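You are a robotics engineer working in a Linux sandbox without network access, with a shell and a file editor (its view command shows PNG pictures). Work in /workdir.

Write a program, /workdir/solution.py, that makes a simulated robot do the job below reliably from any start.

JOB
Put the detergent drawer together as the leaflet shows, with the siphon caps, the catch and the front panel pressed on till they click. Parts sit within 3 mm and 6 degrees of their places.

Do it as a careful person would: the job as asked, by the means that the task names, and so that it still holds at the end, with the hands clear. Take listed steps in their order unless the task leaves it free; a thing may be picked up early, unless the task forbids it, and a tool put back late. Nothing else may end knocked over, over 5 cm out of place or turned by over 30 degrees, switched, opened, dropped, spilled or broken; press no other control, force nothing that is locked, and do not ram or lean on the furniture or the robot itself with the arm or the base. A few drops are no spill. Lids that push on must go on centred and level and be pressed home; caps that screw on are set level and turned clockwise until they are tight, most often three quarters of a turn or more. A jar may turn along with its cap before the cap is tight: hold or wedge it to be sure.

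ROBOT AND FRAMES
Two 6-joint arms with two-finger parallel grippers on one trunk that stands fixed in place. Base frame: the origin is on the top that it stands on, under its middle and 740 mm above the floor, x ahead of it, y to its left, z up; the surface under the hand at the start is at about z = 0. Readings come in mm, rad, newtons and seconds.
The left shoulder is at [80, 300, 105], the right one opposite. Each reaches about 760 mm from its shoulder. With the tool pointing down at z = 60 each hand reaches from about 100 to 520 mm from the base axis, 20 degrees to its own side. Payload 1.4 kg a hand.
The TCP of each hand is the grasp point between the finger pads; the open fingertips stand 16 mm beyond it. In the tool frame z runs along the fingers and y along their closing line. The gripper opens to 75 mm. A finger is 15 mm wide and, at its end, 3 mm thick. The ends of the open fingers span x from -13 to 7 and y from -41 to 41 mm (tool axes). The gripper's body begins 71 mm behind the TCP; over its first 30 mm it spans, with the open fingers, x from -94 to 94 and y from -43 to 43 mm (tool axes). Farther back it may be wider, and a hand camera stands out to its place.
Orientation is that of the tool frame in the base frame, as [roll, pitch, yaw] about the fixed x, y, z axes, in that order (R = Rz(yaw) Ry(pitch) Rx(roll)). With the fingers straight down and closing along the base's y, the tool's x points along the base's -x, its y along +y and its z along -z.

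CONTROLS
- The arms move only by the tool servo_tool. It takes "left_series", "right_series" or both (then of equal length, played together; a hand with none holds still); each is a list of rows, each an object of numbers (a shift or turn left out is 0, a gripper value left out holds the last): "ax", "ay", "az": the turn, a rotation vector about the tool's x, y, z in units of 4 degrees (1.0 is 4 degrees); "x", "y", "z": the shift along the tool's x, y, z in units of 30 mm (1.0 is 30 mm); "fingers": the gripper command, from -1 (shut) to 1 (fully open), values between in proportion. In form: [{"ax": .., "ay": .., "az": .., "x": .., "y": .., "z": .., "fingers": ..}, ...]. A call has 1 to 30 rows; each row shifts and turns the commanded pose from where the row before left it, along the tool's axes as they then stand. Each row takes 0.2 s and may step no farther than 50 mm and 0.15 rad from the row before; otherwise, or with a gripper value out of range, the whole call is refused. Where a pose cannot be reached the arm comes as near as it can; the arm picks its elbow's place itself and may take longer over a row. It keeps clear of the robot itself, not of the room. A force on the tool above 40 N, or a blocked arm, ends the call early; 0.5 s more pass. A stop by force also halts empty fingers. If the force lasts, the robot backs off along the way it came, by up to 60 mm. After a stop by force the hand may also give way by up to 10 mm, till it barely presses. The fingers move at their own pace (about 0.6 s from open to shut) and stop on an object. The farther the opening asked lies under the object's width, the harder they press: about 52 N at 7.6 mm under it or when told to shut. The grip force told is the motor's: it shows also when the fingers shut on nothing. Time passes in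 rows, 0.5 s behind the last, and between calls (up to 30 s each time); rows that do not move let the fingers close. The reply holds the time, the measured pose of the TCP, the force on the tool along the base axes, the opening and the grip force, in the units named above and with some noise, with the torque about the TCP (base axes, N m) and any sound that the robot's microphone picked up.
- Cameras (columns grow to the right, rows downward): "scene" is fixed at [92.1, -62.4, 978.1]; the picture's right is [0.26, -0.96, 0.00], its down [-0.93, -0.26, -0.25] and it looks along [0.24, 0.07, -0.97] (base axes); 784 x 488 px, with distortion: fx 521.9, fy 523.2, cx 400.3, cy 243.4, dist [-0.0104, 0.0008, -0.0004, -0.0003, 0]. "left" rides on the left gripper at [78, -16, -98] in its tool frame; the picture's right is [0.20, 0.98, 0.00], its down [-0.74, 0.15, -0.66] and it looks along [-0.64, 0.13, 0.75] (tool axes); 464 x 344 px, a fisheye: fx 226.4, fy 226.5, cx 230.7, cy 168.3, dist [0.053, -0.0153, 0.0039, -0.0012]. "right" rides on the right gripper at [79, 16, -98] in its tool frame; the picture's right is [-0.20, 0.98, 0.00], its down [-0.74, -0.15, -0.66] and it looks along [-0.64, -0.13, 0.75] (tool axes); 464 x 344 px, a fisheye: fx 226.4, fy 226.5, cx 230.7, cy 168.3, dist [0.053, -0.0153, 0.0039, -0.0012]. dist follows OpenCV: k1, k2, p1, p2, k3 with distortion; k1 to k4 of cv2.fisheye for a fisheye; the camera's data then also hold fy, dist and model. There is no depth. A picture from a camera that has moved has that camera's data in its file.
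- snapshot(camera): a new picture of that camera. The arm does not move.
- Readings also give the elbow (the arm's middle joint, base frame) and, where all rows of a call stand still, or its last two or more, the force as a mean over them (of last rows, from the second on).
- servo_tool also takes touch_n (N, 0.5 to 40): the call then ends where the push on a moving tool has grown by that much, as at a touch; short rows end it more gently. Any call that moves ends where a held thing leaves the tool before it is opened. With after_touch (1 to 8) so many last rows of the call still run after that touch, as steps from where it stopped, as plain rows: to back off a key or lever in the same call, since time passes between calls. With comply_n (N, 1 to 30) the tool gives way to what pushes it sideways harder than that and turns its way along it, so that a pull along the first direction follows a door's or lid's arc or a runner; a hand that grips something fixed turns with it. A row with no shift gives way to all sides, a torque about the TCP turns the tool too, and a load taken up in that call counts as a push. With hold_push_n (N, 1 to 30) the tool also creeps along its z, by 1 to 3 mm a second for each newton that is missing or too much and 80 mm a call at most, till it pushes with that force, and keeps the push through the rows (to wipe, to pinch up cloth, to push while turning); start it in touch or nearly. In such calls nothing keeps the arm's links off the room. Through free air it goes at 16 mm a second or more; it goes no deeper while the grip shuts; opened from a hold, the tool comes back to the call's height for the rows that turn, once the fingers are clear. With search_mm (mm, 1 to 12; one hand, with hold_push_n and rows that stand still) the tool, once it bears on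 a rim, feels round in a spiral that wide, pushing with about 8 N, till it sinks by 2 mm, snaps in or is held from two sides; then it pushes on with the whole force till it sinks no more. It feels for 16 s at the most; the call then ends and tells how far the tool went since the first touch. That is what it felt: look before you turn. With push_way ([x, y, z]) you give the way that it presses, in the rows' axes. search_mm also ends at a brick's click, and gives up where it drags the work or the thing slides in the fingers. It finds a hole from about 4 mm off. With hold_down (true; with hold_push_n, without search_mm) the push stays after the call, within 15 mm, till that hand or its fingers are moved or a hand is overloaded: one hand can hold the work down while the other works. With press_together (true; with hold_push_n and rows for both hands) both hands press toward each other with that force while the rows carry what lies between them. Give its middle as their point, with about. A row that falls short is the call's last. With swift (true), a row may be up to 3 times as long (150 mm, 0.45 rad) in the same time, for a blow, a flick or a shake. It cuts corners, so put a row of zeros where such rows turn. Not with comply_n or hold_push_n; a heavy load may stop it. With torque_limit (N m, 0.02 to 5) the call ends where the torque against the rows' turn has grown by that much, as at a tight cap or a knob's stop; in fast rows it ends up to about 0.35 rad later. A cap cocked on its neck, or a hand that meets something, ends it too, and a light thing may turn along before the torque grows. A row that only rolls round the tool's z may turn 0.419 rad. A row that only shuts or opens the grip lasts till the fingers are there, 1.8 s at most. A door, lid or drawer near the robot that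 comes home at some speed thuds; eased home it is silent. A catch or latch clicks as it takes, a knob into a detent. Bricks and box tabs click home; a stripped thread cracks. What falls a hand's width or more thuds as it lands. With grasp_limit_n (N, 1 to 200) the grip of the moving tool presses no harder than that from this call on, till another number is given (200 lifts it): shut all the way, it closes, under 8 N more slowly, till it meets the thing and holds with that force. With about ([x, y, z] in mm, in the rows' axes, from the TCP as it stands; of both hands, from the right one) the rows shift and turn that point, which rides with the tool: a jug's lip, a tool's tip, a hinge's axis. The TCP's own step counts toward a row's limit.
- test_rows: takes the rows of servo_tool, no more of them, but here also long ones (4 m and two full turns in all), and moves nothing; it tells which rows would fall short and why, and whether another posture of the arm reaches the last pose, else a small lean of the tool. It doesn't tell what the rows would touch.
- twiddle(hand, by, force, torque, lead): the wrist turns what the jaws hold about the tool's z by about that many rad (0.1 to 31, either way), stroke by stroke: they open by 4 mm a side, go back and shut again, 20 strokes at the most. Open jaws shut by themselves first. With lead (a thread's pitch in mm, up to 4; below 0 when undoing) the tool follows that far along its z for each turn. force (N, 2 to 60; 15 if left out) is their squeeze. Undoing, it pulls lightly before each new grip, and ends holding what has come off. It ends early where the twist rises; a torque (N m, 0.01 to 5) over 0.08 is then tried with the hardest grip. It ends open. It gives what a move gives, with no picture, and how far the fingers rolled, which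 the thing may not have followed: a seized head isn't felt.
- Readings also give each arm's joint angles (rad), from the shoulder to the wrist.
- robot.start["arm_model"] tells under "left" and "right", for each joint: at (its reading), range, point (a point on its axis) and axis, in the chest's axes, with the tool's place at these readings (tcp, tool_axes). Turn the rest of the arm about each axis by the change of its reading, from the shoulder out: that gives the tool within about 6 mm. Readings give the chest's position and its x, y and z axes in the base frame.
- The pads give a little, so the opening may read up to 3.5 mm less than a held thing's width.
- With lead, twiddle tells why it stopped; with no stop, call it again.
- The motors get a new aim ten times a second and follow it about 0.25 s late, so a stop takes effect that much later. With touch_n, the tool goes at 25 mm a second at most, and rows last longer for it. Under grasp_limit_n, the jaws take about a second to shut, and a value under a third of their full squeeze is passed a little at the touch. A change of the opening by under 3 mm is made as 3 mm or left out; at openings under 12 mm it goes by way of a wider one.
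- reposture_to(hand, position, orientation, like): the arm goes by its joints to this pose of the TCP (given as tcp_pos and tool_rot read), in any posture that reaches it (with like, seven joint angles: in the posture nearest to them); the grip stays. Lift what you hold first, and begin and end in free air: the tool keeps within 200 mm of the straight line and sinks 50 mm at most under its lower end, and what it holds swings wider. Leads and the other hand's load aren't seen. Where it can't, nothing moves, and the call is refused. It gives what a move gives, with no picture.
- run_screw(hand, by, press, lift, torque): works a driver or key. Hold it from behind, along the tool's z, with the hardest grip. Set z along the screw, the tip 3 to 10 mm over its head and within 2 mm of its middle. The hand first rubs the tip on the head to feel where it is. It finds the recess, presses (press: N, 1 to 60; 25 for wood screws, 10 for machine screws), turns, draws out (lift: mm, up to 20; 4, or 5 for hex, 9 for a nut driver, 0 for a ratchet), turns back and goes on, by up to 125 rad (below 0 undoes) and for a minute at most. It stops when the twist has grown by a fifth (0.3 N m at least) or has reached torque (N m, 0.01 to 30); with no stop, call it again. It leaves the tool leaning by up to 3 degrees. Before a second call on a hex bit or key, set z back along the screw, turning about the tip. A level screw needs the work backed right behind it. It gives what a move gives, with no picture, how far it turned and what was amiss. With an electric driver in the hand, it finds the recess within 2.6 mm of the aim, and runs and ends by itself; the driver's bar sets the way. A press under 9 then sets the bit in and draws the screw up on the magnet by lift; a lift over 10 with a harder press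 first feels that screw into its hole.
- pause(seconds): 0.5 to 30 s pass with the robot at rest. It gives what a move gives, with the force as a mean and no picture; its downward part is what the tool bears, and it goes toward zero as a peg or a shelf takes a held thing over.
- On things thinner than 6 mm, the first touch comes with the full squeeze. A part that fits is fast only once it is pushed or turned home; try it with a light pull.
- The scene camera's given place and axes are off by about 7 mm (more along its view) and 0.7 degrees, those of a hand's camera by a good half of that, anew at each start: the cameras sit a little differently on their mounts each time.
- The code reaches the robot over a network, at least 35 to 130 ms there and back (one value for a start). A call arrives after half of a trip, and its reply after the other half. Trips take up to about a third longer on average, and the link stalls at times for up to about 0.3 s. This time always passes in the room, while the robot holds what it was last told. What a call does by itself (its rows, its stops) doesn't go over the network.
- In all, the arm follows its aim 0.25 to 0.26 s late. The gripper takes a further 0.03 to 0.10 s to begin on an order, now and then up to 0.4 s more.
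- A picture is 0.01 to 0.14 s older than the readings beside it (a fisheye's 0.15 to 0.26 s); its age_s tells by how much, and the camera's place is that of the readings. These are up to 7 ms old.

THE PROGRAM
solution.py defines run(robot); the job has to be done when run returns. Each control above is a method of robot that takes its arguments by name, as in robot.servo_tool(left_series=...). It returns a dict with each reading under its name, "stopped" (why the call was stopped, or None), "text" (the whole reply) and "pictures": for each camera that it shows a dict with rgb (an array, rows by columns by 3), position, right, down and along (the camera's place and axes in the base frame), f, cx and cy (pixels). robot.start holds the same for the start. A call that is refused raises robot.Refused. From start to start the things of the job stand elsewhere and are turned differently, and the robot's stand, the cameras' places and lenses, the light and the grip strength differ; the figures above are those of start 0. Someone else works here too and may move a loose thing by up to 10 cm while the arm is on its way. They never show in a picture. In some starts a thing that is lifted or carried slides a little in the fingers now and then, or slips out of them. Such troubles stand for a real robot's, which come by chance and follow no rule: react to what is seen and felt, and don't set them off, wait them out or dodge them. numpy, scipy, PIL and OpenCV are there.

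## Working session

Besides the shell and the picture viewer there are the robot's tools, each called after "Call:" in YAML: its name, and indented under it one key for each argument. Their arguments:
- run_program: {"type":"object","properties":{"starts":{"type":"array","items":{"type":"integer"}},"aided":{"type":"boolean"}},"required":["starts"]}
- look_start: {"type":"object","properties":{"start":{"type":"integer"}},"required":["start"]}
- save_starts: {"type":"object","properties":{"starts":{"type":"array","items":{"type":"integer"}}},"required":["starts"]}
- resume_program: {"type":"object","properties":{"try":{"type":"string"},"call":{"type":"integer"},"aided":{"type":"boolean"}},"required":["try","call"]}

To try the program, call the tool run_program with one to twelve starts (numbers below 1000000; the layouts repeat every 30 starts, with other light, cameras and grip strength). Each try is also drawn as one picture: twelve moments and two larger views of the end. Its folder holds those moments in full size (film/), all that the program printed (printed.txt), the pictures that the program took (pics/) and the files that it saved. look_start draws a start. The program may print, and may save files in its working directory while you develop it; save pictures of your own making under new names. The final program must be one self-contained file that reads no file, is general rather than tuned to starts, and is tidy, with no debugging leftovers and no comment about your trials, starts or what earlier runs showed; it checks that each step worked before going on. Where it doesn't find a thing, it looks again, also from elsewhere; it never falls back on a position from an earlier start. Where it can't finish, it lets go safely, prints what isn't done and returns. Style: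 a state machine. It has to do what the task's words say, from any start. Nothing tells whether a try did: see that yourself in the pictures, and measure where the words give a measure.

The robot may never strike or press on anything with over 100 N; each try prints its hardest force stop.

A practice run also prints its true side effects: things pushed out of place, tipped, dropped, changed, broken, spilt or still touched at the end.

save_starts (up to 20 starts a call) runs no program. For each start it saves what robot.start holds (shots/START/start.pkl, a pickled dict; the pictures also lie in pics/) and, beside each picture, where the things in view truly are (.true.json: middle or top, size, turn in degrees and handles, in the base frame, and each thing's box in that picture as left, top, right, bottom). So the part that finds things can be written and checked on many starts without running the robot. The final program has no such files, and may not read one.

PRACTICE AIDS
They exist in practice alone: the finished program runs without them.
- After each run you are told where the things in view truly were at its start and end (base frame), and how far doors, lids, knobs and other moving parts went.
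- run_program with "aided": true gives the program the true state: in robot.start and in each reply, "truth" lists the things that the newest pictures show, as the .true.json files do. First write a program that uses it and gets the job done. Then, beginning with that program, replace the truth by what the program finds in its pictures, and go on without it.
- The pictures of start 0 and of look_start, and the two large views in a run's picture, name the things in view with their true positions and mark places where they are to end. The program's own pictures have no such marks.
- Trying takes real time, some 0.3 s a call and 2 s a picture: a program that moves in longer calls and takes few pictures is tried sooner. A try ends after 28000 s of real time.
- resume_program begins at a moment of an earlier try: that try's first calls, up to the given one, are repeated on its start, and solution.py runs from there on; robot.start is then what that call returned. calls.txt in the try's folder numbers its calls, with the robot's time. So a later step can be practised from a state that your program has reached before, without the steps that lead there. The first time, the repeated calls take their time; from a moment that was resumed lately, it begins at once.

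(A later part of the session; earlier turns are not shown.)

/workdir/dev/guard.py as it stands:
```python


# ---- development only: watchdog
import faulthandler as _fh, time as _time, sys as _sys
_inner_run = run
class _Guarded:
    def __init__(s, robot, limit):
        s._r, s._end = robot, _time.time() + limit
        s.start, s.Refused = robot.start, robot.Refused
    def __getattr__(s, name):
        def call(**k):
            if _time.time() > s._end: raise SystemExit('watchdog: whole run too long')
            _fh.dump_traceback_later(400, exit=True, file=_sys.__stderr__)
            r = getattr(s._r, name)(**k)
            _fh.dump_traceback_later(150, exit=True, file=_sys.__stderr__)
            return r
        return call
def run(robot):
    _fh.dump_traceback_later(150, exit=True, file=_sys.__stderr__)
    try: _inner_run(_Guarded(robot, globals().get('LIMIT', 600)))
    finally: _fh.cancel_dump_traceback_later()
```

```bash
cd /workdir; ls; wc -l src/*.py; cat dev/build.sh
```

```text
__pycache__
dev
pics
runs
shots
solution.py
src
start0
view
   160 src/a_geom.py
   162 src/b_arm.py
    89 src/c_parts.py
   298 src/d_vision.py
   135 src/e_motion.py
   554 src/f_belief.py
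   332 src/g_plan.py
   640 src/h_job.py
  2370 total
#!/bin/bash
# build.sh [extra python lines]: development build
cd /workdir; cat src/*.py > solution.py; echo -e "\n$1\n" >> solution.py; cat dev/trace.py dev/guard.py >> solution.py; python3 -m py_compile solution.py
```

```bash
cd /workdir; sed -n 1,420p src/h_job.py
```

```text
# ---------------------------------------------------------------- the job

class Step:
    """A part, what it goes into, its place there, how high above that it first may bump, and over what way it may."""

    def __init__(self, part, host, home, entry, clicks=False, throat=0):
        self.part, self.host, self.home, self.clicks = part, host, pose(None, home), clicks
        self.entry, self.inside = entry, entry - throat


STEPS = [Step("panel", "drawer", (0, -120.8, 0), RIM, True),
         Step("catch", "drawer", (36.45, 92.2, 34), RIM - 34, True),
         Step("gate", "drawer", (-29.5, 65.3, FLOOR), RIM - FLOOR),
         Step("basket", "drawer", (-29.5, -76.5, FLOOR), RIM - FLOOR),
         Step("bleach cup", "drawer", (36.5, 26.7, FLOOR), RIM - FLOOR),
         Step("softener cup", "drawer", (36.5, -61.5, FLOOR), RIM - FLOOR),
         Step("first cap", "bleach cup", (0, 0, 4.5), 41.5, True, 13.5),
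         Step("second cap", "softener cup", (0, 0, 4.5), 41.5, True, 13.5)]

OVER_OWN_SIDE = np.array([-0.70, -0.25, 1.95, 1.2, 0.7, 1.8])
OVER_MIDDLE = np.array([0.63, 0, 1.4, 1.3, 1.32, 1.45])
ASIDE = PARKED - 0.6 * np.eye(6)[0]
HOVER = 4.0
SPARE = 14.0  # mm that a loose part may slide down its seat alone where the hand can't go all the way
PRESS_IN_GRIP, PRESS_WITH_TIPS, PRESS_LIGHTLY = 26, 35, 12  # N
MOST_PLANS, MOST_TAPS, MOST_PUSHES, MOST_HALTS = 20, 12, 2, 30

# The way of the panel's lower hook: outward, backward and upward from its place, the panel's tilt and its swing. It comes
# down beside the drawer's plate, nudges that from the front, slips in behind it, and takes the drawer along till both fit.
HOOKING = [(12, -4, RIM + HOVER, 8, 0), (12, -4, 33, 8, 0), (12, 2, 33, 8, 0), (1.5, 5, 33, 8, 0), (-7, 9, 33, 8, 2),
           (-9.5, 11, 35, 0, 2.8), (-9.5, 11, 22, 0, 2.8)]


class Job:
    """The state machine: each state is a method that returns the next one."""

    def __init__(self, robot):
        self.world, self.rng = World(robot), np.random.default_rng(0)
        self.steps, self.undone = list(STEPS), []
        self.step = self.part = self.host = self.arm = self.helper = self.halted = self.interrupted = self.berth = None
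        self.plans = self.taps = self.pushes = self.halts = 0

    def run(self):
        state = self.survey
        while state and self.halts < MOST_HALTS + 10:
            try:
                state = state()
            except Exception as trouble:
                print("halted:", trouble)
                self.halted = trouble.arm if isinstance(trouble, Halted) else self.arm or self.world.arms[0]
                self.interrupted, self.halts = state, self.halts + 1
                state = self.recover if self.halts < MOST_HALTS else self.abandon
        for name in self.undone + [step.part for step in self.steps]:
            print("not done:", name)

    # -- moves that the states share

    def travel(self, arm, goal, width=None):
        """Takes an arm to a posture, over all that is in the way; false if there is no way."""
        if not arm.aim_known:
            arm.reset_aim()
        path = route(Room(self.world), arm, goal, OPEN if self.world.load(arm) is None else round(arm.width), self.rng)
        if path is not None:
            arm.follow(path, width, 6)
        return path is not None

    def park(self, arm):
        """Takes an arm out of the way; true if it has moved."""
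        return np.abs(arm.q - ASIDE).max() > 0.1 and self.travel(arm, ASIDE, 0)

    def go_over(self, tool, width):
        """Takes the working hand high above a tool pose; false if there is no way."""
        arm, held = self.arm, self.part.held()
        self.park(arm.other)
        return self.travel(arm, ladder(Room(self.world), arm, tool, width)[-1], None if held else width)

    def descend(self, tool, width):
        """Comes down briskly from high above a tool pose."""
        above = ladder(Room(self.world), self.arm, tool, width)
        self.arm.follow(above[::-2] + above[:1], None if self.part.held() else width, 1)

    def rise(self, arm):
        arm.follow(ladder(Room(self.world), arm, arm.tool.world(), round(arm.width))[1:])

    def shun(self, tool, weight=3):
        """Makes later plans keep away from the posture for a tool pose."""
        self.arm.shunned.append((self.arm.joints_for(tool), weight))

    def view(self, arms, points, distances=(200, 300), judge=lambda rays: rays[:, 2]):
        """Brings the camera of one of these arms to see the points; returns that arm, or None."""
        room = Room(self.world)
        views = [(cost, q, arm) for arm in arms for cost, q in viewpoints(room, arm, points, distances, self.rng, judge)]
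        viewer = next((arm for _, q, arm in sorted(views, key=lambda view: view[0]) if self.travel(arm, q, 0)), None)
        if viewer is None and len(arms) > 1 and any([self.park(arm) for arm in arms]):
            return self.view(arms, points, distances, judge)
        return viewer

    def look_closely(self, thing):
        self.world.look(self.view(self.world.arms, apply(thing.world(), thing.kind.surface)))

    def around(self, point):
        return [t for t in self.world.things.values() if t is self.part or np.linalg.norm((t.middle() - point)[:2]) < 150 + t.kind.shape.radius]

    def come_down(self, goal, height, watched, tolerance, helper=None):
        """Brings the tool to this height over its goal, looking and correcting; false if the goal moves or is missed."""
        arm, first = self.arm, goal()
        run_up = arm.run_up(shifted(first, height * EZ))
        for extra in (2.5 * (arm.gain > 0.7), 0, 0, 0):
            arm.approach(arm.joints_for(shifted(goal(), (height + extra) * EZ)), run_up)
            for camera in (arm, helper) if helper else (arm,):
                self.world.look(camera, watched)
            if not self.part.known or np.linalg.norm(goal()[:3, 3] - first[:3, 3]) > 12 or self.part.held() and not self.holds():
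                return False
            if self.beside(goal()) < tolerance:
                return True
        return self.beside(goal()) < 3

    def beside(self, goal):
        """How far the fingertips, or the foot of what they hold, are from being straight over their goal."""
        corners = self.part.kind.shape.hull.corners
        points = apply(self.part.pose, corners[corners[:, 2] < 1]) if self.part.held() else tip_points(20)[::8]
        return np.linalg.norm((apply(self.arm.tool.world(), points) - apply(goal, points))[:, :2], axis=1).max()

    def glide(self, start, end, pace):
        """Moves the tool along the line between two poses, by so many mm a row."""
        move = offset(inv(start) @ end)
        shares = np.linspace(0, 1, int(np.linalg.norm(move * [1, 1, 1, 120, 120, 120]) / pace) + 2)[1:]
        self.arm.glide(self.arm.joints_for(np.array([start @ nudge(move * share) for share in shares])))

    def sink(self, goal, height, pace):
        """Lowers the tool to this height over its goal; returns the height that it gets to."""
        self.glide(shifted(goal, self.height_over(goal) * EZ), shifted(goal, height * EZ), pace)
        return self.height_over(goal)

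    def height_over(self, goal):
        return apply(self.arm.tool.world(), PAD)[2] - apply(goal, PAD)[2]

    def bear_down(self, point, most):
        """Pushes straight down with this point of the tool, harder and harder up to so many newtons, until it clicks."""
        arm = self.arm
        rest, tool = arm.aim, arm.tool.world()
        per_newton = arm.bending(point, -tool[2, :3]) + 0.1 * (arm.joints_for(shifted(tool, -EZ)) - arm.q)
        force = 0
        while force < most and not arm.clicked:
            force, before = min(max(force + 4.5, 8), most), force
            arm.play([rest + f * per_newton for f in ((before + force) / 2, force)])
        arm.play([rest + f * per_newton for f in np.linspace(force, 0, 4)[1:]])

    def opening(self, tool):
        """The widest useful opening that fits at a tool pose, or None."""
        room, q, place = Room(self.world, self.part), self.arm.joints_for(tool), self.part.world()
        gaps = {width: room.near_gap(self.arm, q, width) for width in np.minimum(self.width + np.array([20, 14, 10, 7]), OPEN)
                if width < self.width + 8 or not catches(self.part.kind, inv(place) @ tool, width, place[2, :3], 1.5)}
        return next((width for width, gap in gaps.items() if gap > min(max(gaps.values()) - 0.1, 0) and gap > -2), None)

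    def holds(self):
        return self.arm.width > max(self.width - 5.5, 0.8)

    def place(self):
        """Where the part is to be left."""
        return self.host.world() @ self.seat if self.final else self.leave.place

    def tool_at_part(self):
        return self.part.world() @ self.grasp

    def tool_at_place(self):
        return self.place() @ inv(self.part.pose)

    def tool_hooking(self, outward, backward, upward, tilt, swing):
        """The tool's pose for a point on the way of the panel's lower hook."""
        hook = pose(None, (72 * self.side, 0, 0))
        moved = pose(about(EZ, -swing * self.side) @ about(EY, tilt * self.side), (outward * self.side, backward, upward))
        return self.place() @ hook @ moved @ inv(hook) @ inv(self.part.pose)

    def room_at(self, tool):
        """Above zero if the arm can have this tool pose with what it holds."""
        arm, q = self.arm, self.arm.joints_for(tool)
        return min(100 * leeway(q), Room(self.world).near_gap(arm, q, round(arm.width)) + 3, own_gap(arm.hand, q) + 3)

    def can_leave(self):
        """Whether the arm can leave the part at its place. On the table, the planned tool pose serves if need be."""
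        if not self.final and self.room_at(self.tool_at_place()) <= 0:
            place = self.leave.place @ self.leave.grasp @ self.part.pose
            self.leave.place = shifted(place, max(-apply(place, self.part.kind.surface)[:, 2].min(), 0) * EZ)
            self.leave.grasp = inv(self.part.pose)
        return self.room_at(shifted(self.tool_at_place(), self.spare * self.final * EZ)) > 0

    def misfit(self):
        """How far the part is beside and above its seat, and by how many degrees it is turned."""
        error = offset(inv(self.host.world() @ self.seat) @ self.part.world())
        return np.linalg.norm(error[:2]), error[2], np.linalg.norm(error[3:5] if self.part.kind is CAP else error[3:]) / DEG

    def drop_into_seat(self):
        """Takes the part to be in its seat, anywhere between its last height and the bottom."""
        half = max(self.misfit()[1], 0) / 2 * (not self.arm.clicked)
        self.part.put(self.host, shifted(self.seat, half * EZ), spread([1.5, 1.5, 1.5 + half], 2))
        self.part.look = 0

    # -- the states

    def survey(self):
        """Looks over the table from both hands and from above."""
        world = self.world
        for arm in world.arms:
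            arm.follow([raised(arm.q, arm.q[1] + 0.25), OVER_OWN_SIDE], 0)
        for camera in (None, *world.arms):
            world.look(camera)
        for arm in world.arms:
            arm.follow([OVER_MIDDLE])
            world.look(arm)
            arm.follow([ASIDE])
        world.look()
        return self.search

    def search(self):
        """Looks from elsewhere for what is missing, and from close by at what has been seen only once."""
        world = self.world
        wanted = [self.part] if self.part else list(world.things.values())
        spots = np.array(grid((420, 160), (-150, 150, -450, 450), [20])) + self.rng.normal(size=(8, 3)) * [30, 30, 0]
        if self.part:
            spots = np.vstack([self.part.middle() * [1, 1, 0] + 20 * EZ] * 2 + [spots])
            spots = spots[np.argsort(np.linalg.norm(spots - spots[0], axis=1))]
            for arm in world.arms:
                self.park(arm)
            world.look()
        for spot in spots:
            for thing in wanted:
                if thing.known and not thing.confirmed:
                    self.look_closely(thing)
                    thing.known = world.seen(thing)
            if all(thing.known and thing.confirmed for thing in wanted):
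                break
            world.look(self.view(world.arms, spot[None], (280, 380)))
        return self.plan if self.part else self.next_step

    def next_step(self):
        if not self.steps:
            return self.finish
        self.step, self.plans = self.steps[0], 0
        self.part, self.host = self.world.things[self.step.part], self.world.things[self.step.host]
        for arm in self.world.arms:
            arm.shunned = []
        return self.plan if self.host.known and (self.host.fitted or self.host is self.world.drawer) else self.give_up

    def give_up(self):
        self.undone.append(self.steps.pop(0).part)
        return self.next_step

    def plan(self):
        """Chooses the arm and the grip, and whether the part has to be set down for a new grip."""
        part = self.part
        if part.known and not part.oriented:
            return self.find_ribs if part.kind is CATCH else self.find_front
        self.plans += 1 if part.known else 3
        if self.plans > MOST_PLANS:
            return self.give_up
        if not part.known:
            return self.search
        for self.spare in (0,) if self.step.clicks else (0, SPARE):
            home = shifted(self.step.home, self.spare * EZ)
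            plan = plan_move(self.world, part, self.host.world() @ home, self.host.kind.shape.high[2] - home[2, 3] + 12, self.rng)
            if plan:
                break
        else:
            return self.inspect if part.parent or self.plans % 2 else self.sweep
        self.take, self.leave, self.final = plan
        self.arm, self.grasp, self.width = self.take.arm, self.take.grasp, self.take.width
        self.seat, self.helper = shifted(inv(self.host.world()) @ self.leave.place, -self.spare * EZ), None
        self.taps = self.pushes = 0
        part.turn_over(inv(part.world()) @ self.take.place)
        return self.reach

    def inspect(self):
        """Has a closer look at the part and at what stands round it."""
        self.look_closely(self.part)
        return self.plan

    def sweep(self):
        """Rakes a part that is too hemmed in for a grip out into the open."""
        world, part = self.world, self.part
        plan = plan_sweep(world, part, self.rng)
        if plan is None:
            return self.inspect
        self.arm, self.grasp, way = plan
        goal = self.tool_at_part
        if self.go_over(goal(), 0):
            self.descend(shifted(goal(), (SWEEP_STROKE + 6) * EZ), 0)
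            if self.come_down(goal, SWEEP_STROKE, [part], 2) and self.sink(goal(), 0, 5) < 5:
                self.glide(goal(), shifted(goal(), way - 2 * EZ), 4)
                part.lay(shifted(part.world(), SWEEP * unit(way)), 8, 15, part.perched())
                part.handled = True
            self.rise(self.arm)
        return self.inspect

    def find_ribs(self):
        """Finds out which end of the catch has the ribs."""
        world, part = self.world, self.part
        middle = pose(None, part.kind.shape.middle)
        ways = [middle @ pose(about(EX, angle)) @ inv(middle) for angle in (0, 90, 180, 270)]
        scores, rays_used = np.zeros(4), np.zeros((1, 3))
        for _ in range(4):
            T = part.world()
            lying, along = abs(T[2, 0]) > 0.9, T[:3, 1] if abs(T[2, 1]) < 0.7 else T[:3, 2]
            arm = self.view(world.arms, apply(T, part.kind.surface), (150, 240), lambda rays: (rays @ rays_used.T > 0.985).sum(1)
                            + (5 * rays[:, 2] if lying else 4 * np.abs(rays[:, 2] + 0.65) - 2 * np.abs(rays @ along)))
            world.look(arm, [part])
            if not part.known:
                return self.plan
            if apart(part.kind, T, part.world()) > 12:
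                scores[:] = 0
            if arm and world.seen(part):
                rays_used = np.vstack([rays_used, unit(part.middle() - arm.camera.world()[:3, 3])])
                scores = np.maximum(scores, [ribbing(world.view, part.within(arm.camera)[0] @ way) for way in ways])
            if scores.max() > max(0.8, 2 * np.sort(scores)[-2]):
                break
        else:
            scores += [0.8 * ((part.world() @ way)[2, 2] < -0.9) for way in ways]
        if scores.argmax():
            part.lay(part.world() @ ways[scores.argmax()], 1.5, 2, part.perched())
        part.oriented = True
        return self.plan

    def find_front(self):
        """Finds out which side of the panel is its front."""
        world, part = self.world, self.part
        rays_used = np.zeros((1, 3))
        for _ in range(4):
            T = part.world()
            arm = self.view(world.arms, apply(T, part.kind.surface), (190, 280),
                            lambda rays: (rays @ rays_used.T > 0.9).sum(1) + 3 * np.abs(np.abs(rays @ T[:3, 1]) - 0.7) + np.abs(rays @ T[:3, 0]))
            world.look(arm, [part])
            if not part.known or part.oriented:
                return self.plan
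            rays_used = np.vstack([rays_used, unit(part.middle() - world.camera.world()[:3, 3])])
            if world.face(part):
                break
        part.oriented = True
        return self.plan

    def reach(self):
        """Goes over the part and makes sure that it is still there."""
        world, part = self.world, self.part
        before = part.world()
        if not self.go_over(before @ self.grasp, OPEN):
            self.shun(before @ self.grasp)
            return self.plan
        world.look(self.arm, self.around(part.middle()))
        if not world.seen(part):
            self.shun(before @ self.grasp, 0.7)
            return self.inspect
        return self.straddle if part.oriented and apart(part.kind, before, part.world()) < 12 else self.plan

    def straddle(self):
        """Comes down with a finger on either side of the part."""
        world, arm, part, goal = self.world, self.arm, self.part, self.tool_at_part
        width = self.opening(goal())
        if width is None:
            self.shun(goal())
            return self.plan
        self.descend(shifted(goal(), (self.take.stroke + 6) * EZ), width)
        height = 0.3
        for tolerance in (2.5, 2.5, 4):
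            if not (self.come_down(goal, self.take.stroke - 2, [part], 1.6) and part.oriented):
                return self.back_off
            self.sink(goal(), height, 5)
            world.look(arm, [part])
            if 1.2 < self.height_over(goal()) < 6:
                arm.creep(arm.joints_for(shifted(arm.tool.world(), -self.height_over(goal()) * EZ)))
            if abs(self.height_over(goal())) < tolerance and self.beside(goal()) < tolerance:
                return self.grip
            height += np.clip(-self.height_over(goal()), 0, 6)
            part.unsettle(1, 2)
            self.sink(goal(), self.take.stroke, 8)
        self.shun(goal())
        return self.back_off

    def grip(self):
        """Shuts the fingers on the part and lifts it."""
        arm, width = self.arm, self.arm.width
        arm.fingers(max(self.width - 8, 0))
        if self.holds() and -3.8 < arm.width - self.width < 2.2:
            self.world.pinch(self.part, arm, self.grasp)
            self.rise(arm)
            return self.carry
        arm.fingers(width)
        self.shun(self.tool_at_part())
        self.part.unsettle(3, 5)
        return self.back_off

    def back_off(self):
        """Draws the empty hand up and looks at the part anew; unless that fits well, without regard to where it was."""
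        world, part = self.world, self.part
        self.rise(self.arm)
        world.look(self.arm, [part])
        if world.seen(part) and part.score < 0.85 and not part.parent:
            world.seek(part)
        return self.plan

    def carry(self):
        """Takes the part over its place, and sees whether it can still be left there."""
        world, arm, part = self.world, self.arm, self.part
        world.look(arm, [part])
        if self.holds() and self.can_leave() and self.go_over(self.tool_at_place(), round(arm.width)):
            before = self.tool_at_place()
            part.unsettle(0.5, 1)
            world.look(arm, self.around(self.place()[:3, 3]))
            if self.final and not world.seen(world.drawer) and not world.seen(self.host):
                world.look(None, [])
            free = self.final or Room(world).gap(apply(self.place(), part.kind.surface), 7) > -1
            if self.holds() and free and self.can_leave():
                if np.linalg.norm(self.tool_at_place()[:3, 3] - before[:3, 3]) > 15:
                    return self.carry
                return self.watch if self.final else self.set_down
        return self.put_away if self.holds() else self.lose

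    def put_away(self):
        """Gives up the place that was planned for the part in the hand, and finds it one on the table."""
        self.shun(self.tool_at_place())
        self.plans, self.final = self.plans + 1, False
        stations = (plan_set_down(self.world, self.arm, self.part, grasp, self.width, self.rng) for grasp in (inv(self.part.pose), self.grasp))
```

```bash
cd /workdir; sed -n 420,640p src/h_job.py
```

```text
        stations = (plan_set_down(self.world, self.arm, self.part, grasp, self.width, self.rng) for grasp in (inv(self.part.pose), self.grasp))
        station = next(filter(None, stations), None)
        if station is None or self.plans > 2 * MOST_PLANS:
            return self.lower_here
        self.leave = station
        return self.carry

    def lower_here(self):
        """Lowers the part onto whatever is below it."""
        arm = self.arm
        gap = Room(self.world).gap(apply(arm.tool.world(), np.vstack([self.world.load(arm), tip_points(OPEN)])), 2)
        self.sink(shifted(arm.tool.world(), -gap * EZ), 0, 5)
        return self.release

    def set_down(self):
        """Stands or lays the part on the table, unless it meets something on the way."""
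        self.descend(shifted(self.tool_at_place(), 20 * EZ), round(self.arm.width))
        self.come_down(self.tool_at_place, 9, [self.part], 3)
        if not self.holds():
            return self.lose
        if self.sink(self.tool_at_place(), -2, 2.5) > 6 and self.taps < MOST_TAPS:
            self.taps += 3
            return self.start_over
        return self.release

    def watch(self):
        """Comes down near the seat, and has the other hand's camera watch from the side."""
        world, arm, part = self.world, self.arm, self.part
        self.descend(shifted(self.tool_at_place(), (self.step.entry + 16) * EZ), round(arm.width))
        own = unit((part.middle() - arm.camera.world()[:3, 3]) * [1, 1, 0])
        points = apply(shifted(part.world(), -12 * EZ), part.kind.surface)
        self.helper = self.view([arm.other], points, (200, 330), lambda rays: 2 * (rays @ own) ** 2 + 2 * (rays[:, 2] + 0.6) ** 2)
        if self.helper:
            world.look(self.helper, [part, self.host])
        return self.hook if part.kind is PANEL else self.enter

    def enter(self):
        """Lines the part up and tries its seat lightly; each time a little farther off the aim."""
        aside = about(EZ, 137.5 * self.taps)[:, 0] * 0.55 * np.sqrt(max(self.taps - 1, 0))

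        def goal():
            return shifted(self.tool_at_place(), aside)

        if not self.come_down(goal, self.step.entry + HOVER, [self.part, self.host], 0.9, self.helper):
            return self.start_over
        if self.sink(goal(), self.step.inside - 8, 2.5) < self.step.inside - 2.2:
            return self.lower
        self.taps += 1
        self.world.drawer.unsettle(0.5, 0.3)
        self.part.unsettle(0.3, 0.7)
        return self.enter if self.taps % 4 and self.taps < MOST_TAPS else self.start_over

    def hook(self):
        """Hooks the panel over one end of the drawer's plate, levels it over the other end, and draws the drawer back."""
        world, arm, drawer, rooms = self.world, self.arm, self.world.drawer, {}
        self.taps += 3
        self.berth = drawer.world() if self.berth is None else self.berth
        for self.side in (1, -1):
            low = self.tool_hooking(*HOOKING[1])
            corner = apply(low @ self.part.pose, grid([85 * self.side], (-20, 10), [0]))
            rooms[self.side] = min(self.room_at(low), Room(world, drawer).gap(corner, 7), 10) + self.rng.random()
        self.side = max(rooms, key=rooms.get)
        self.glide(arm.tool.world(), shifted(self.tool_hooking(*HOOKING[0]), 10 * EZ), 8)
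        if not self.come_down(lambda: self.tool_hooking(*HOOKING[0]), 0, [self.part], 1.5, self.helper):
            return self.start_over
        way = [self.tool_hooking(*point) for point in HOOKING]
        for start, end in zip(way, way[1:]):
            self.glide(start, end, 2.5)
            if self.height_over(way[1]) > 9:
                return self.start_over
        hooked = self.height_over(way[-1]) < 6
        if hooked:
            if self.room_at(self.berth @ inv(drawer.pose) @ self.tool_at_place()) > 0:
                drawer.pose = self.berth
            self.glide(way[-1], self.tool_hooking(0, 0, 18, 0, 0), 3)
        else:
            drawer.pose = drawer.pose @ nudge([-7 * self.side, 9, 0, 0, 0, 0])
        drawer.unsettle(4, 2)
        world.look(arm, [self.part])
        return self.lower if hooked else self.start_over

    def start_over(self):
        """Lifts the part clear for another try at its seat, or at another place on the table."""
        if not self.holds():
            return self.lose
        self.taps += 1
        self.world.drawer.unsettle(2, 1)
        self.part.unsettle(1, 2)
        self.rise(self.arm)
        return self.carry if self.final and self.taps < MOST_TAPS else self.put_away

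    def lower(self):
        """Slides the part down its seat."""
        tool = self.arm.tool.world()
        height = self.sink(shifted(tool, -self.height_over(self.tool_at_place()) * EZ), self.spare or -3, 3)
        if not self.holds() or height > self.spare + min(12, self.step.entry / 3):
            self.taps += 2
            return self.start_over
        return self.press if self.step.clicks else self.release

    def press(self):
        """Presses the part home, no harder than the grip holds."""
        self.bear_down(PAD, PRESS_IN_GRIP)
        return self.release

    def release(self):
        """Lets go and draws the hand up."""
        world, arm, part = self.world, self.arm, self.part
        arm.relax()
        if self.final:
            world.drawer.unsettle(1.5, 0.7)
            world.look(arm, [part])
            self.drop_into_seat()
        else:
            part.lay(part.world(), 3, 4)
        tool, place = arm.tool.world(), part.world()
        arm.fingers(self.opening(tool) or self.width + 8)
        if not self.final and catches(part.kind, inv(place) @ tool, arm.width, place[2, :3], 2):
            self.glide(tool, tool @ pose(None, -12 * EZ), 4)
        self.rise(arm)
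        world.drawer.unsettle(0.5, 0.3)
        world.look(arm, [part])
        return self.check if self.final else self.plan

    def check(self):
        """Sees whether the part sits where it belongs; what has clicked does."""
        world, part, camera = self.world, self.part, self.helper
        if self.arm.clicked and self.step.clicks:
            return self.accept
        rays_used = np.zeros((1, 3))
        for _ in range(3):
            camera = camera or self.view(world.arms, apply(part.world(), part.kind.surface), (170, 280),
                                         lambda rays: (rays @ rays_used.T > 0.85).sum(1) + 3 * np.abs(rays[:, 2] + 0.6))
            world.look(camera, [part])
            rays_used, camera = np.vstack([rays_used, unit(part.middle() - world.camera.world()[:3, 3])]), None
            beside, above, turned = self.misfit()
            lined_up = part.look > 0 and beside < 3.5 and turned < 5.5
            if lined_up and abs(above) < 2.5 and world.belief.cov[part.rows, part.rows][2, 2] < 1.2:
                break
        if not part.look or beside > 8:
            return self.lose
        if lined_up and (2.5 < above < 14 or self.step.clicks and above < 14) and self.pushes < MOST_PUSHES:
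            return self.push
        if not lined_up or above > 2.5:
            return self.plan
        if self.step.clicks:
            print("no click was heard from the", part.name)
        return self.accept

    def push(self):
        """Pushes on the part's top with shut fingers."""
        world, part = self.world, self.part
        self.pushes += 1
        plan = plan_push(world, part)
        if plan is None:
            return self.check
        self.arm, self.grasp, tip = plan
        self.arm.clicked, self.helper, goal = False, None, self.tool_at_part
        if self.go_over(goal(), 0):
            self.descend(shifted(goal(), 16 * EZ), 0)
            if self.come_down(goal, 7, [part], 1.5):
                self.sink(goal(), -2, 2.5)
                self.bear_down(tip, PRESS_WITH_TIPS if self.step.clicks else PRESS_LIGHTLY)
                self.arm.relax()
                self.drop_into_seat()
            self.rise(self.arm)
            world.drawer.unsettle(0.5, 0.3)
        return self.check

    def accept(self):
        """The step is done."""
        self.part.put(self.host, self.seat, spread([0.7, 0.7, 0.3], [0.4, 0.4, 1]))
        self.part.fitted = True
        self.steps.pop(0)
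        return self.next_step

    def lose(self):
        """The part has left the fingers, or isn't where it was left."""
        part = self.part
        over_seat = part.held() and self.final and self.misfit()[0] < 5 and self.misfit()[1] < self.step.entry
        if over_seat:
            self.drop_into_seat()
        else:
            part.move_to(None)
            part.known = False
        self.rise(self.arm)
        return self.check if over_seat else self.search

    def recover(self):
        """After a halt: gets clear, with the part unless it is in place, and avoids that posture from now on."""
        arm, part = self.halted, self.part
        arm.shunned.append((arm.q, 3))
        if part and part.parent is arm.tool:
            placing = self.interrupted in (self.lower, self.press, self.release, self.set_down, self.lower_here)
            if self.holds() and placing and (arm.clicked or self.height_over(self.tool_at_place()) < 6):
                return self.release
            self.taps += 2
            return self.start_over
        if arm.squeeze > 10 and arm.width > 1.5:
            arm.fingers(arm.width + 8)
        self.rise(arm)
        if not part or not self.steps:
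            return self.search if self.steps else self.finish
        if part.held():
            return self.start_over
        return self.check if part.parent is self.host and self.interrupted not in (self.reach, self.straddle, self.grip) else self.inspect

    def abandon(self):
        """After too many halts: leaves the remaining steps, and has the part in the hand put away."""
        self.undone += [step.part for step in self.steps[1:]]
        del self.steps[1:]
        self.plans, self.taps, self.pushes = max(self.plans, MOST_PLANS), MOST_TAPS, MOST_PUSHES
        return self.recover

    def finish(self):
        for arm in self.world.arms:
            self.park(arm)


def run(robot):
    Job(robot).run()
```

```bash
cd /workdir; cat src/b_arm.py; cat src/g_plan.py | sed -n 230,332p
```

```text
# ---------------------------------------------------------------- the arms

HANDS = ("left", "right")
SIDE = {"left": 1, "right": -1}
LOWEST = np.array([-2.58, -1.536, 0.42, -1.536, 0.035, -2.059])
HIGHEST = np.array([3.02, 2.059, 3.054, 1.536, 3.107, 2.059])
SHOULDER, UPPER_ARM, WRIST = 20.0, 264.0, 74.0
FOREARM = np.array([-60.0, 0, 245])
TOOL = np.array([44.5, 0, 165.7])
PAD = np.array([-2.0, 0, 8])
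BALL = 42.0
OPEN = 75
PARKED = np.array([0, -0.35, 1.25, 1.25, 1.57, 0])


def foot(hand):
    return np.array([60.0, 300 * SIDE[hand], 105])


def rolls(axis, angles):
    """Rotation matrices about one coordinate axis."""
    i, j = (axis + 1) % 3, (axis + 2) % 3
    R = np.zeros(np.shape(angles) + (3, 3))
    R[..., axis, axis] = 1
    R[..., i, i] = R[..., j, j] = np.cos(angles)
    R[..., j, i] = np.sin(angles)
    R[..., i, j] = -R[..., j, i]
    return R


def chain(hand, q):
    """Tool poses for joint angles, with the places of shoulder, elbow, forearm's end and wrist."""
    s = SIDE[hand]
    R = rolls(2, -s * q[..., 0])
    places = [foot(hand) + R[..., 0] * SHOULDER]
    for j, link in ((1, UPPER_ARM * EZ), (2, FOREARM), (3, WRIST * EZ)):
        R = R @ rolls(1, q[..., j])
        places.append(places[-1] + R @ link)
    T = np.zeros(q.shape[:-1] + (4, 4))
    T[..., :3, :3] = R @ rolls(0, -s * (q[..., 4] - np.pi / 2)) @ rolls(2, -s * q[..., 5])
    T[..., :3, 3] = places[-1] + T[..., :3, :3] @ TOOL
    T[..., 3, 3] = 1
    return T, places


def forward(hand, q):
    return chain(hand, q)[0]


def inverse(hand, T):
    """Joint angles for tool poses; out of range where a pose is too far."""
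    s = SIDE[hand]
    wrist = T[..., :3, 3] - T[..., :3, :3] @ TOOL - foot(hand)
    bearing = np.arctan2(wrist[..., 1], wrist[..., 0])
    M = rolls(2, -bearing) @ T[..., :3, :3]
    pitch = np.arctan2(M[..., 0, 2], M[..., 2, 2]) % (2 * np.pi)
    out = np.hypot(wrist[..., 0], wrist[..., 1]) - SHOULDER - WRIST * np.sin(pitch)
    up = wrist[..., 2] - WRIST * np.cos(pitch)
    lower = np.linalg.norm(FOREARM)
    cosine = (out ** 2 + up ** 2 - UPPER_ARM ** 2 - lower ** 2) / (2 * UPPER_ARM * lower)
    bend = np.arccos(np.clip(cosine, -1, 1))
    shoulder = np.arctan2(out, up) - np.arctan2(lower * np.sin(bend), UPPER_ARM + lower * np.cos(bend))
    elbow = bend + np.arctan2(-FOREARM[0], FOREARM[2])
    return np.stack([-s * bearing, shoulder, elbow, pitch - shoulder - elbow,
                     np.pi / 2 + s * np.arcsin(np.clip(M[..., 1, 2], -1, 1)),
                     -s * np.arctan2(M[..., 1, 0], M[..., 1, 1])], -1)


def leeway(q):
    """How far the joints are from their stops."""
    return np.minimum(q - LOWEST, HIGHEST - q).min(-1)


def in_range(q):
    """The nearest joint angles that the arm can have; beyond its reach it stays stretched toward the goal."""
    overstretch = np.maximum(LOWEST[2] + 0.01 - np.asarray(q)[..., 2:3], 0)
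    return np.clip(q + overstretch * [0, -0.49, 1, -0.51, 0, 0], LOWEST + 0.01, HIGHEST - 0.01)


def jacobian(hand, q):
    """Motion of the tool, in its own axes, for each joint."""
    back = inv(forward(hand, q))
    return np.array([offset(back @ T) for T in forward(hand, q + 1e-5 * np.eye(6))]).T / 1e-5


def drawn_mount(hand):
    """The hand camera in the tool frame, as built."""
    s = SIDE[hand]
    left, _, right = np.linalg.svd([[0.203 * s, -0.7386, -0.643], [0.9792, 0.153 * s, 0.1334 * s], [0, -0.6566, 0.7542]])
    return pose(left @ right, [78.6, -16.3 * s, -98.1])


# Corners of one finger: x, distance from its gripping face, z.
FINGER_END = np.array([(6.5, 0, 16), (-5.4, 0, 16), (6.5, 2.4, 16), (-5.4, 2.4, 16), (-19, 0, 0), (-19, 2.4, 0),
                       (6.5, 0, -11.4), (6.5, 7.2, -11.4), (-26.9, 0, -11.4), (-26.9, 3.9, -11.4)])
FINGER_MIDDLE = np.vstack([FINGER_END[-4:], [(-48, 0, -42), (-48, 8, -42), (6.5, 19, -40), (6.5, 0, -40)]])
FINGER_ROOT = np.array([(-48, 0, -42), (-48, 8, -42), (6.5, 19, -40), (6.5, 0, -40), (-94, 0, -54), (-94, 8, -54),
                        (6.5, 0, -71), (6.5, 23, -71), (-94, 0, -71), (-94, 16, -71)])


def finger_solids(corners, width):
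    return [Solid((corners + EY * width / 2) * [1, side, 1]) for side in (-1, 1)]


@functools.lru_cache(None)
def gripper(width):
    body = [box(-88, 7, -45, 45, -96, -69), drum(-166, 30, -96, 30, -TOOL[0])]
    return Shape([s for part in (FINGER_END, FINGER_MIDDLE, FINGER_ROOT) for s in finger_solids(part, width)] + body, 50)


@functools.lru_cache(None)
def finger_ends(width):
    return Shape(finger_solids(FINGER_END, width) + finger_solids(FINGER_MIDDLE, width), 2)


def along_edges(solids, step):
    return np.vstack([np.linspace(a, b, int(np.linalg.norm(b - a) / step) + 2) for s in solids for a, b, _, _ in s.edges])


def thinned(points, step):
    return points[np.unique((points / step).round(), axis=0, return_index=True)[1]]


@functools.lru_cache(None)
def tip_points(width):
    """Points on the fingers' ends, which may come close to things."""
    points = thinned(along_edges(finger_solids(FINGER_END, width) + finger_solids(FINGER_MIDDLE, width), 3), 2.5)
    return points[(points[:, 2] > -24) & (np.abs(points[:, 2] + 11.4) > 1)]


@functools.lru_cache(None)
def body_points(hand, width):
    """Points on the rest of the gripper and on its camera."""
    fingers = thinned(along_edges(finger_solids(FINGER_MIDDLE, width) + finger_solids(FINGER_ROOT, width), 12), 10)
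    plate = grid((-88, -64, -40, -16, 7), (-45, -22, 0, 22, 45), (-96, -71))
    camera = drawn_mount(hand)[:3, 3] + grid((-14, 2, 18), (-16, 0, 16), (-20, 14))
    stalk = np.linspace((0, 0, -105), drawn_mount(hand)[:3, 3] - 7 * EZ, 6)
    return np.vstack([fingers[fingers[:, 2] < -28], plate, camera, stalk])


def arm_balls(hand, q):
    """Middles of balls, BALL in radius, that cover the arm from its shoulder to the gripper's body."""
    T, (shoulder, elbow, forearm, wrist) = chain(hand, q)
    links = [(shoulder, elbow, 5), (elbow, forearm, 5), (forearm, wrist, 2), (wrist, wrist + 55 * T[..., :3, 2], 2)]
    motor = wrist + 60 * np.cross(rolls(2, -SIDE[hand] * q[..., 0])[..., 1], unit(forearm - wrist))
    return np.stack([a + (b - a) * (i + 1) / n for a, b, n in links for i in range(n)] + [motor], -2)


def from_line(points, a, b):
    """For each set of points, its least distance from the line between two others."""
    a, along = a[..., None, :], (b - a)[..., None, :]
    share = np.clip(((points - a) * along).sum(-1) / (along * along).sum(-1), 0, 1)
    return np.linalg.norm(points - a - share[..., None] * along, axis=-1).min(-1)


def own_gap(hand, q):
    """Above zero where the hand keeps the distance that the robot demands from its own upper arm and its post."""
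    T, (shoulder, elbow, _, _) = chain(hand, q)
    body = apply_each(T, body_points(hand, OPEN))
    return np.minimum(from_line(body, foot(hand) * [1, 1, 0], foot(hand)) - 64, from_line(body, shoulder, elbow) - 49)



def shut_costs(room, tools, stroke):
    """For each arm, what speaks against bringing its shut fingers down to each tool pose."""
    return np.array([station_costs(room, arm, tools, np.full(len(tools), -4), np.full(len(tools), stroke)) for arm in room.world.arms])


def plan_push(world, thing):
    """The arm that can best push on a thing's top with shut fingers, its tool's pose on the thing, and its point of touch."""
    top = np.r_[thing.kind.shape.middle[:2], thing.kind.shape.high[2]]
    poses = shifted(pointing_down(), top)
    costs = shut_costs(Room(world, thing), thing.world() @ poses, 20) + 6 * (1 + poses[:, 2, 2])
    a, k = np.unravel_index(costs.argmin(), costs.shape)
    return (world.arms[a], poses[k], apply(inv(poses[k]), top)) if np.isfinite(costs[a, k]) else None


def plan_sweep(world, thing, rng):
    """The arm that can best rake a thing into the open with shut fingers, its tool's first pose beside it, and its way."""
    count, crowded, cleared = 12000, Room(world), Room(world, thing)
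    points, ways = apply(thing.world(), thing.kind.surface), rolls(2, rng.uniform(0, 2 * np.pi, count))[..., 0]
    touches = (rng.choice(points, count) + thing.middle()) / 2
    touches[:, 2] = points[:, 2].min() + min(np.ptp(points[:, 2]) / 4, 9)
    paths = np.linspace(touches - rng.uniform(12, 60, (count, 1)) * ways, touches + SWEEP * ways, 6, axis=1)
    moved = points + SWEEP * ways[:, None]
    i = np.flatnonzero((crowded.gap(paths[:, :1], 7) > 0) & (cleared.gap(paths, 7) > 0) & (cleared.gap(moved, 0) > -3))[:1000].repeat(6)
    crowding = sum((cleared.gap(moved[i, :, None] * [1, 1, 0], radius) < -FLOOR).mean(1) for radius in (7, 16, 24, 40))
    tools = rng.choice(pointing_down(), (len(i), 1)).repeat(6, 1)
    tools[..., :3, 3] += paths[i]
    costs = shut_costs(crowded, tools[:, 0], SWEEP_STROKE) + sum(shut_costs(cleared, tools[:, k], 20) for k in range(1, 6)) / 5
    costs += 8 * crowding + np.abs(moved[i, :, 0].mean(1) - 320) / 20
    if not np.isfinite(costs).any():
        return None
    a, k = np.unravel_index(costs.argmin(), costs.shape)
    return world.arms[a], inv(thing.world()) @ tools[k, 0], paths[i[k], -1] - paths[i[k], 0]


def raised(q, angle):
    return q - angle * np.eye(6)[1]


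def ladder(room, arm, T, width):
    """Postures that lead up from a tool pose, straight as far as the arm can, until there is room for brisk moves."""
    steps, straight = [arm.joints_for(T)], True
    for height in (4, *range(12, 150, 12)):
        q = arm.joints_for(shifted(T, height * EZ))
        straight = straight and leeway(q) > 0.04
        steps.append(q if straight else raised(steps[-1], 0.03))
        if room.far_gap(arm, steps[-1], width, room.world.load(arm)) > 0:
            break
    return steps


def route(room, arm, goal, width, rng):
    """Joint angles that lead from the arm's posture to the goal, or None."""
    load, start = room.world.load(arm), arm.q
    ends = arm.tool_at(np.array([start, goal]))[:, :3, 3]
    allowed = min(room.near_gap(arm, np.array([start, goal]), width, load).min() - 1, 0)
    cramped = np.minimum(room.robot_gaps(arm, start[None], 40) - 4, 0)

    def free(a, b):
        q = np.linspace(a, b, int(np.abs(b - a) @ [25, 25, 20, 14, 10, 7]) + 3)[1:]
        close = np.linalg.norm(arm.tool_at(q)[:, None, :2, 3] - ends[:, :2], axis=2).min(1) < 35
        gaps = np.where(close, room.near_gap(arm, q, width, load) - allowed, room.far_gap(arm, q, width, load))
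        return (gaps > 0).all() and (room.robot_gaps(arm, q, 40 * (not close.all())) > cramped).all()

    lifts = [[raised(end, a) for a in (0, 0.1, 0.2, 0.35, 0.55) if leeway(raised(end, a)) > 0.02] for end in (start, goal)]
    ups, downs = ([q for q in lifted if free(end, q)] or [end] for lifted, end in zip(lifts, (start, goal)))
    for a, b in sorted(grid(ups, downs), key=lambda pair: -pair[0][1] - pair[1][1]):
        if free(a, b):
            return [a, b, goal]
    a, b = ups[-1], downs[-1]
    for i in range(60):
        share = rng.uniform(0.2, 1, 6) * [0, 1, 1, 1, 1, 0.5]
        first, second = (np.clip(q + share * (PARKED - q) + rng.normal(size=6) * i / 200, LOWEST + 0.1, HIGHEST - 0.1) for q in (a, b))
        if free(a, first) and free(first, second) and free(second, b):
            return [a, first, second, b, goal]
    return None


def viewpoints(room, arm, points, distances, rng, judge):
    """Postures from which an arm's camera sees these points, the best first; judge rates the ways of looking."""
    count, target = 5000, points.mean(0)
    rays = unit(rng.normal(size=(count, 3)))
    rays[:, 2] = -np.abs(rays[:, 2])
    distance = rng.uniform(*distances, count)
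    across = unit(np.cross(rays, rng.normal(size=(count, 3))))
    aside = Rotation.from_euler("xy", np.c_[rng.uniform(-26, -16, count), rng.uniform(-22, 22, count)], degrees=True)
    cameras = np.tile(np.eye(4), (count, 1, 1))
    cameras[:, :3, :3] = np.stack([across, np.cross(rays, across), rays], -1) @ aside.as_matrix()
    cameras[:, :3, 3] = target - rays * distance[:, None]
    q = arm.joints_for(cameras @ inv(arm.camera.pose))
    costs = judge(rays) + distance / 200 + 0.1 * np.abs(q - arm.q).max(1)
    i = np.flatnonzero(leeway(q) > 0.15)
    i = i[room.far_gap(arm, q[i], OPEN) > 0]
    i = i[np.argsort(costs[i])]
    i = i[(room.robot_gaps(arm, q[i], 60) > 0).all(1)][:30]
    screens = arm.other.screens(3) + [(t.kind.shape, t.world(), -0.3) for t in room.world.known()]
    for k in i:
        hidden = np.any([shape.hides(apply(inv(T), cameras[k, :3, 3]), apply(inv(T), points), margin)
                         for shape, T, margin in screens], axis=0)
        costs[k] += 5 * hidden.mean()
    return [(costs[k], q[k]) for k in i[np.argsort(costs[i])][:4]]
```

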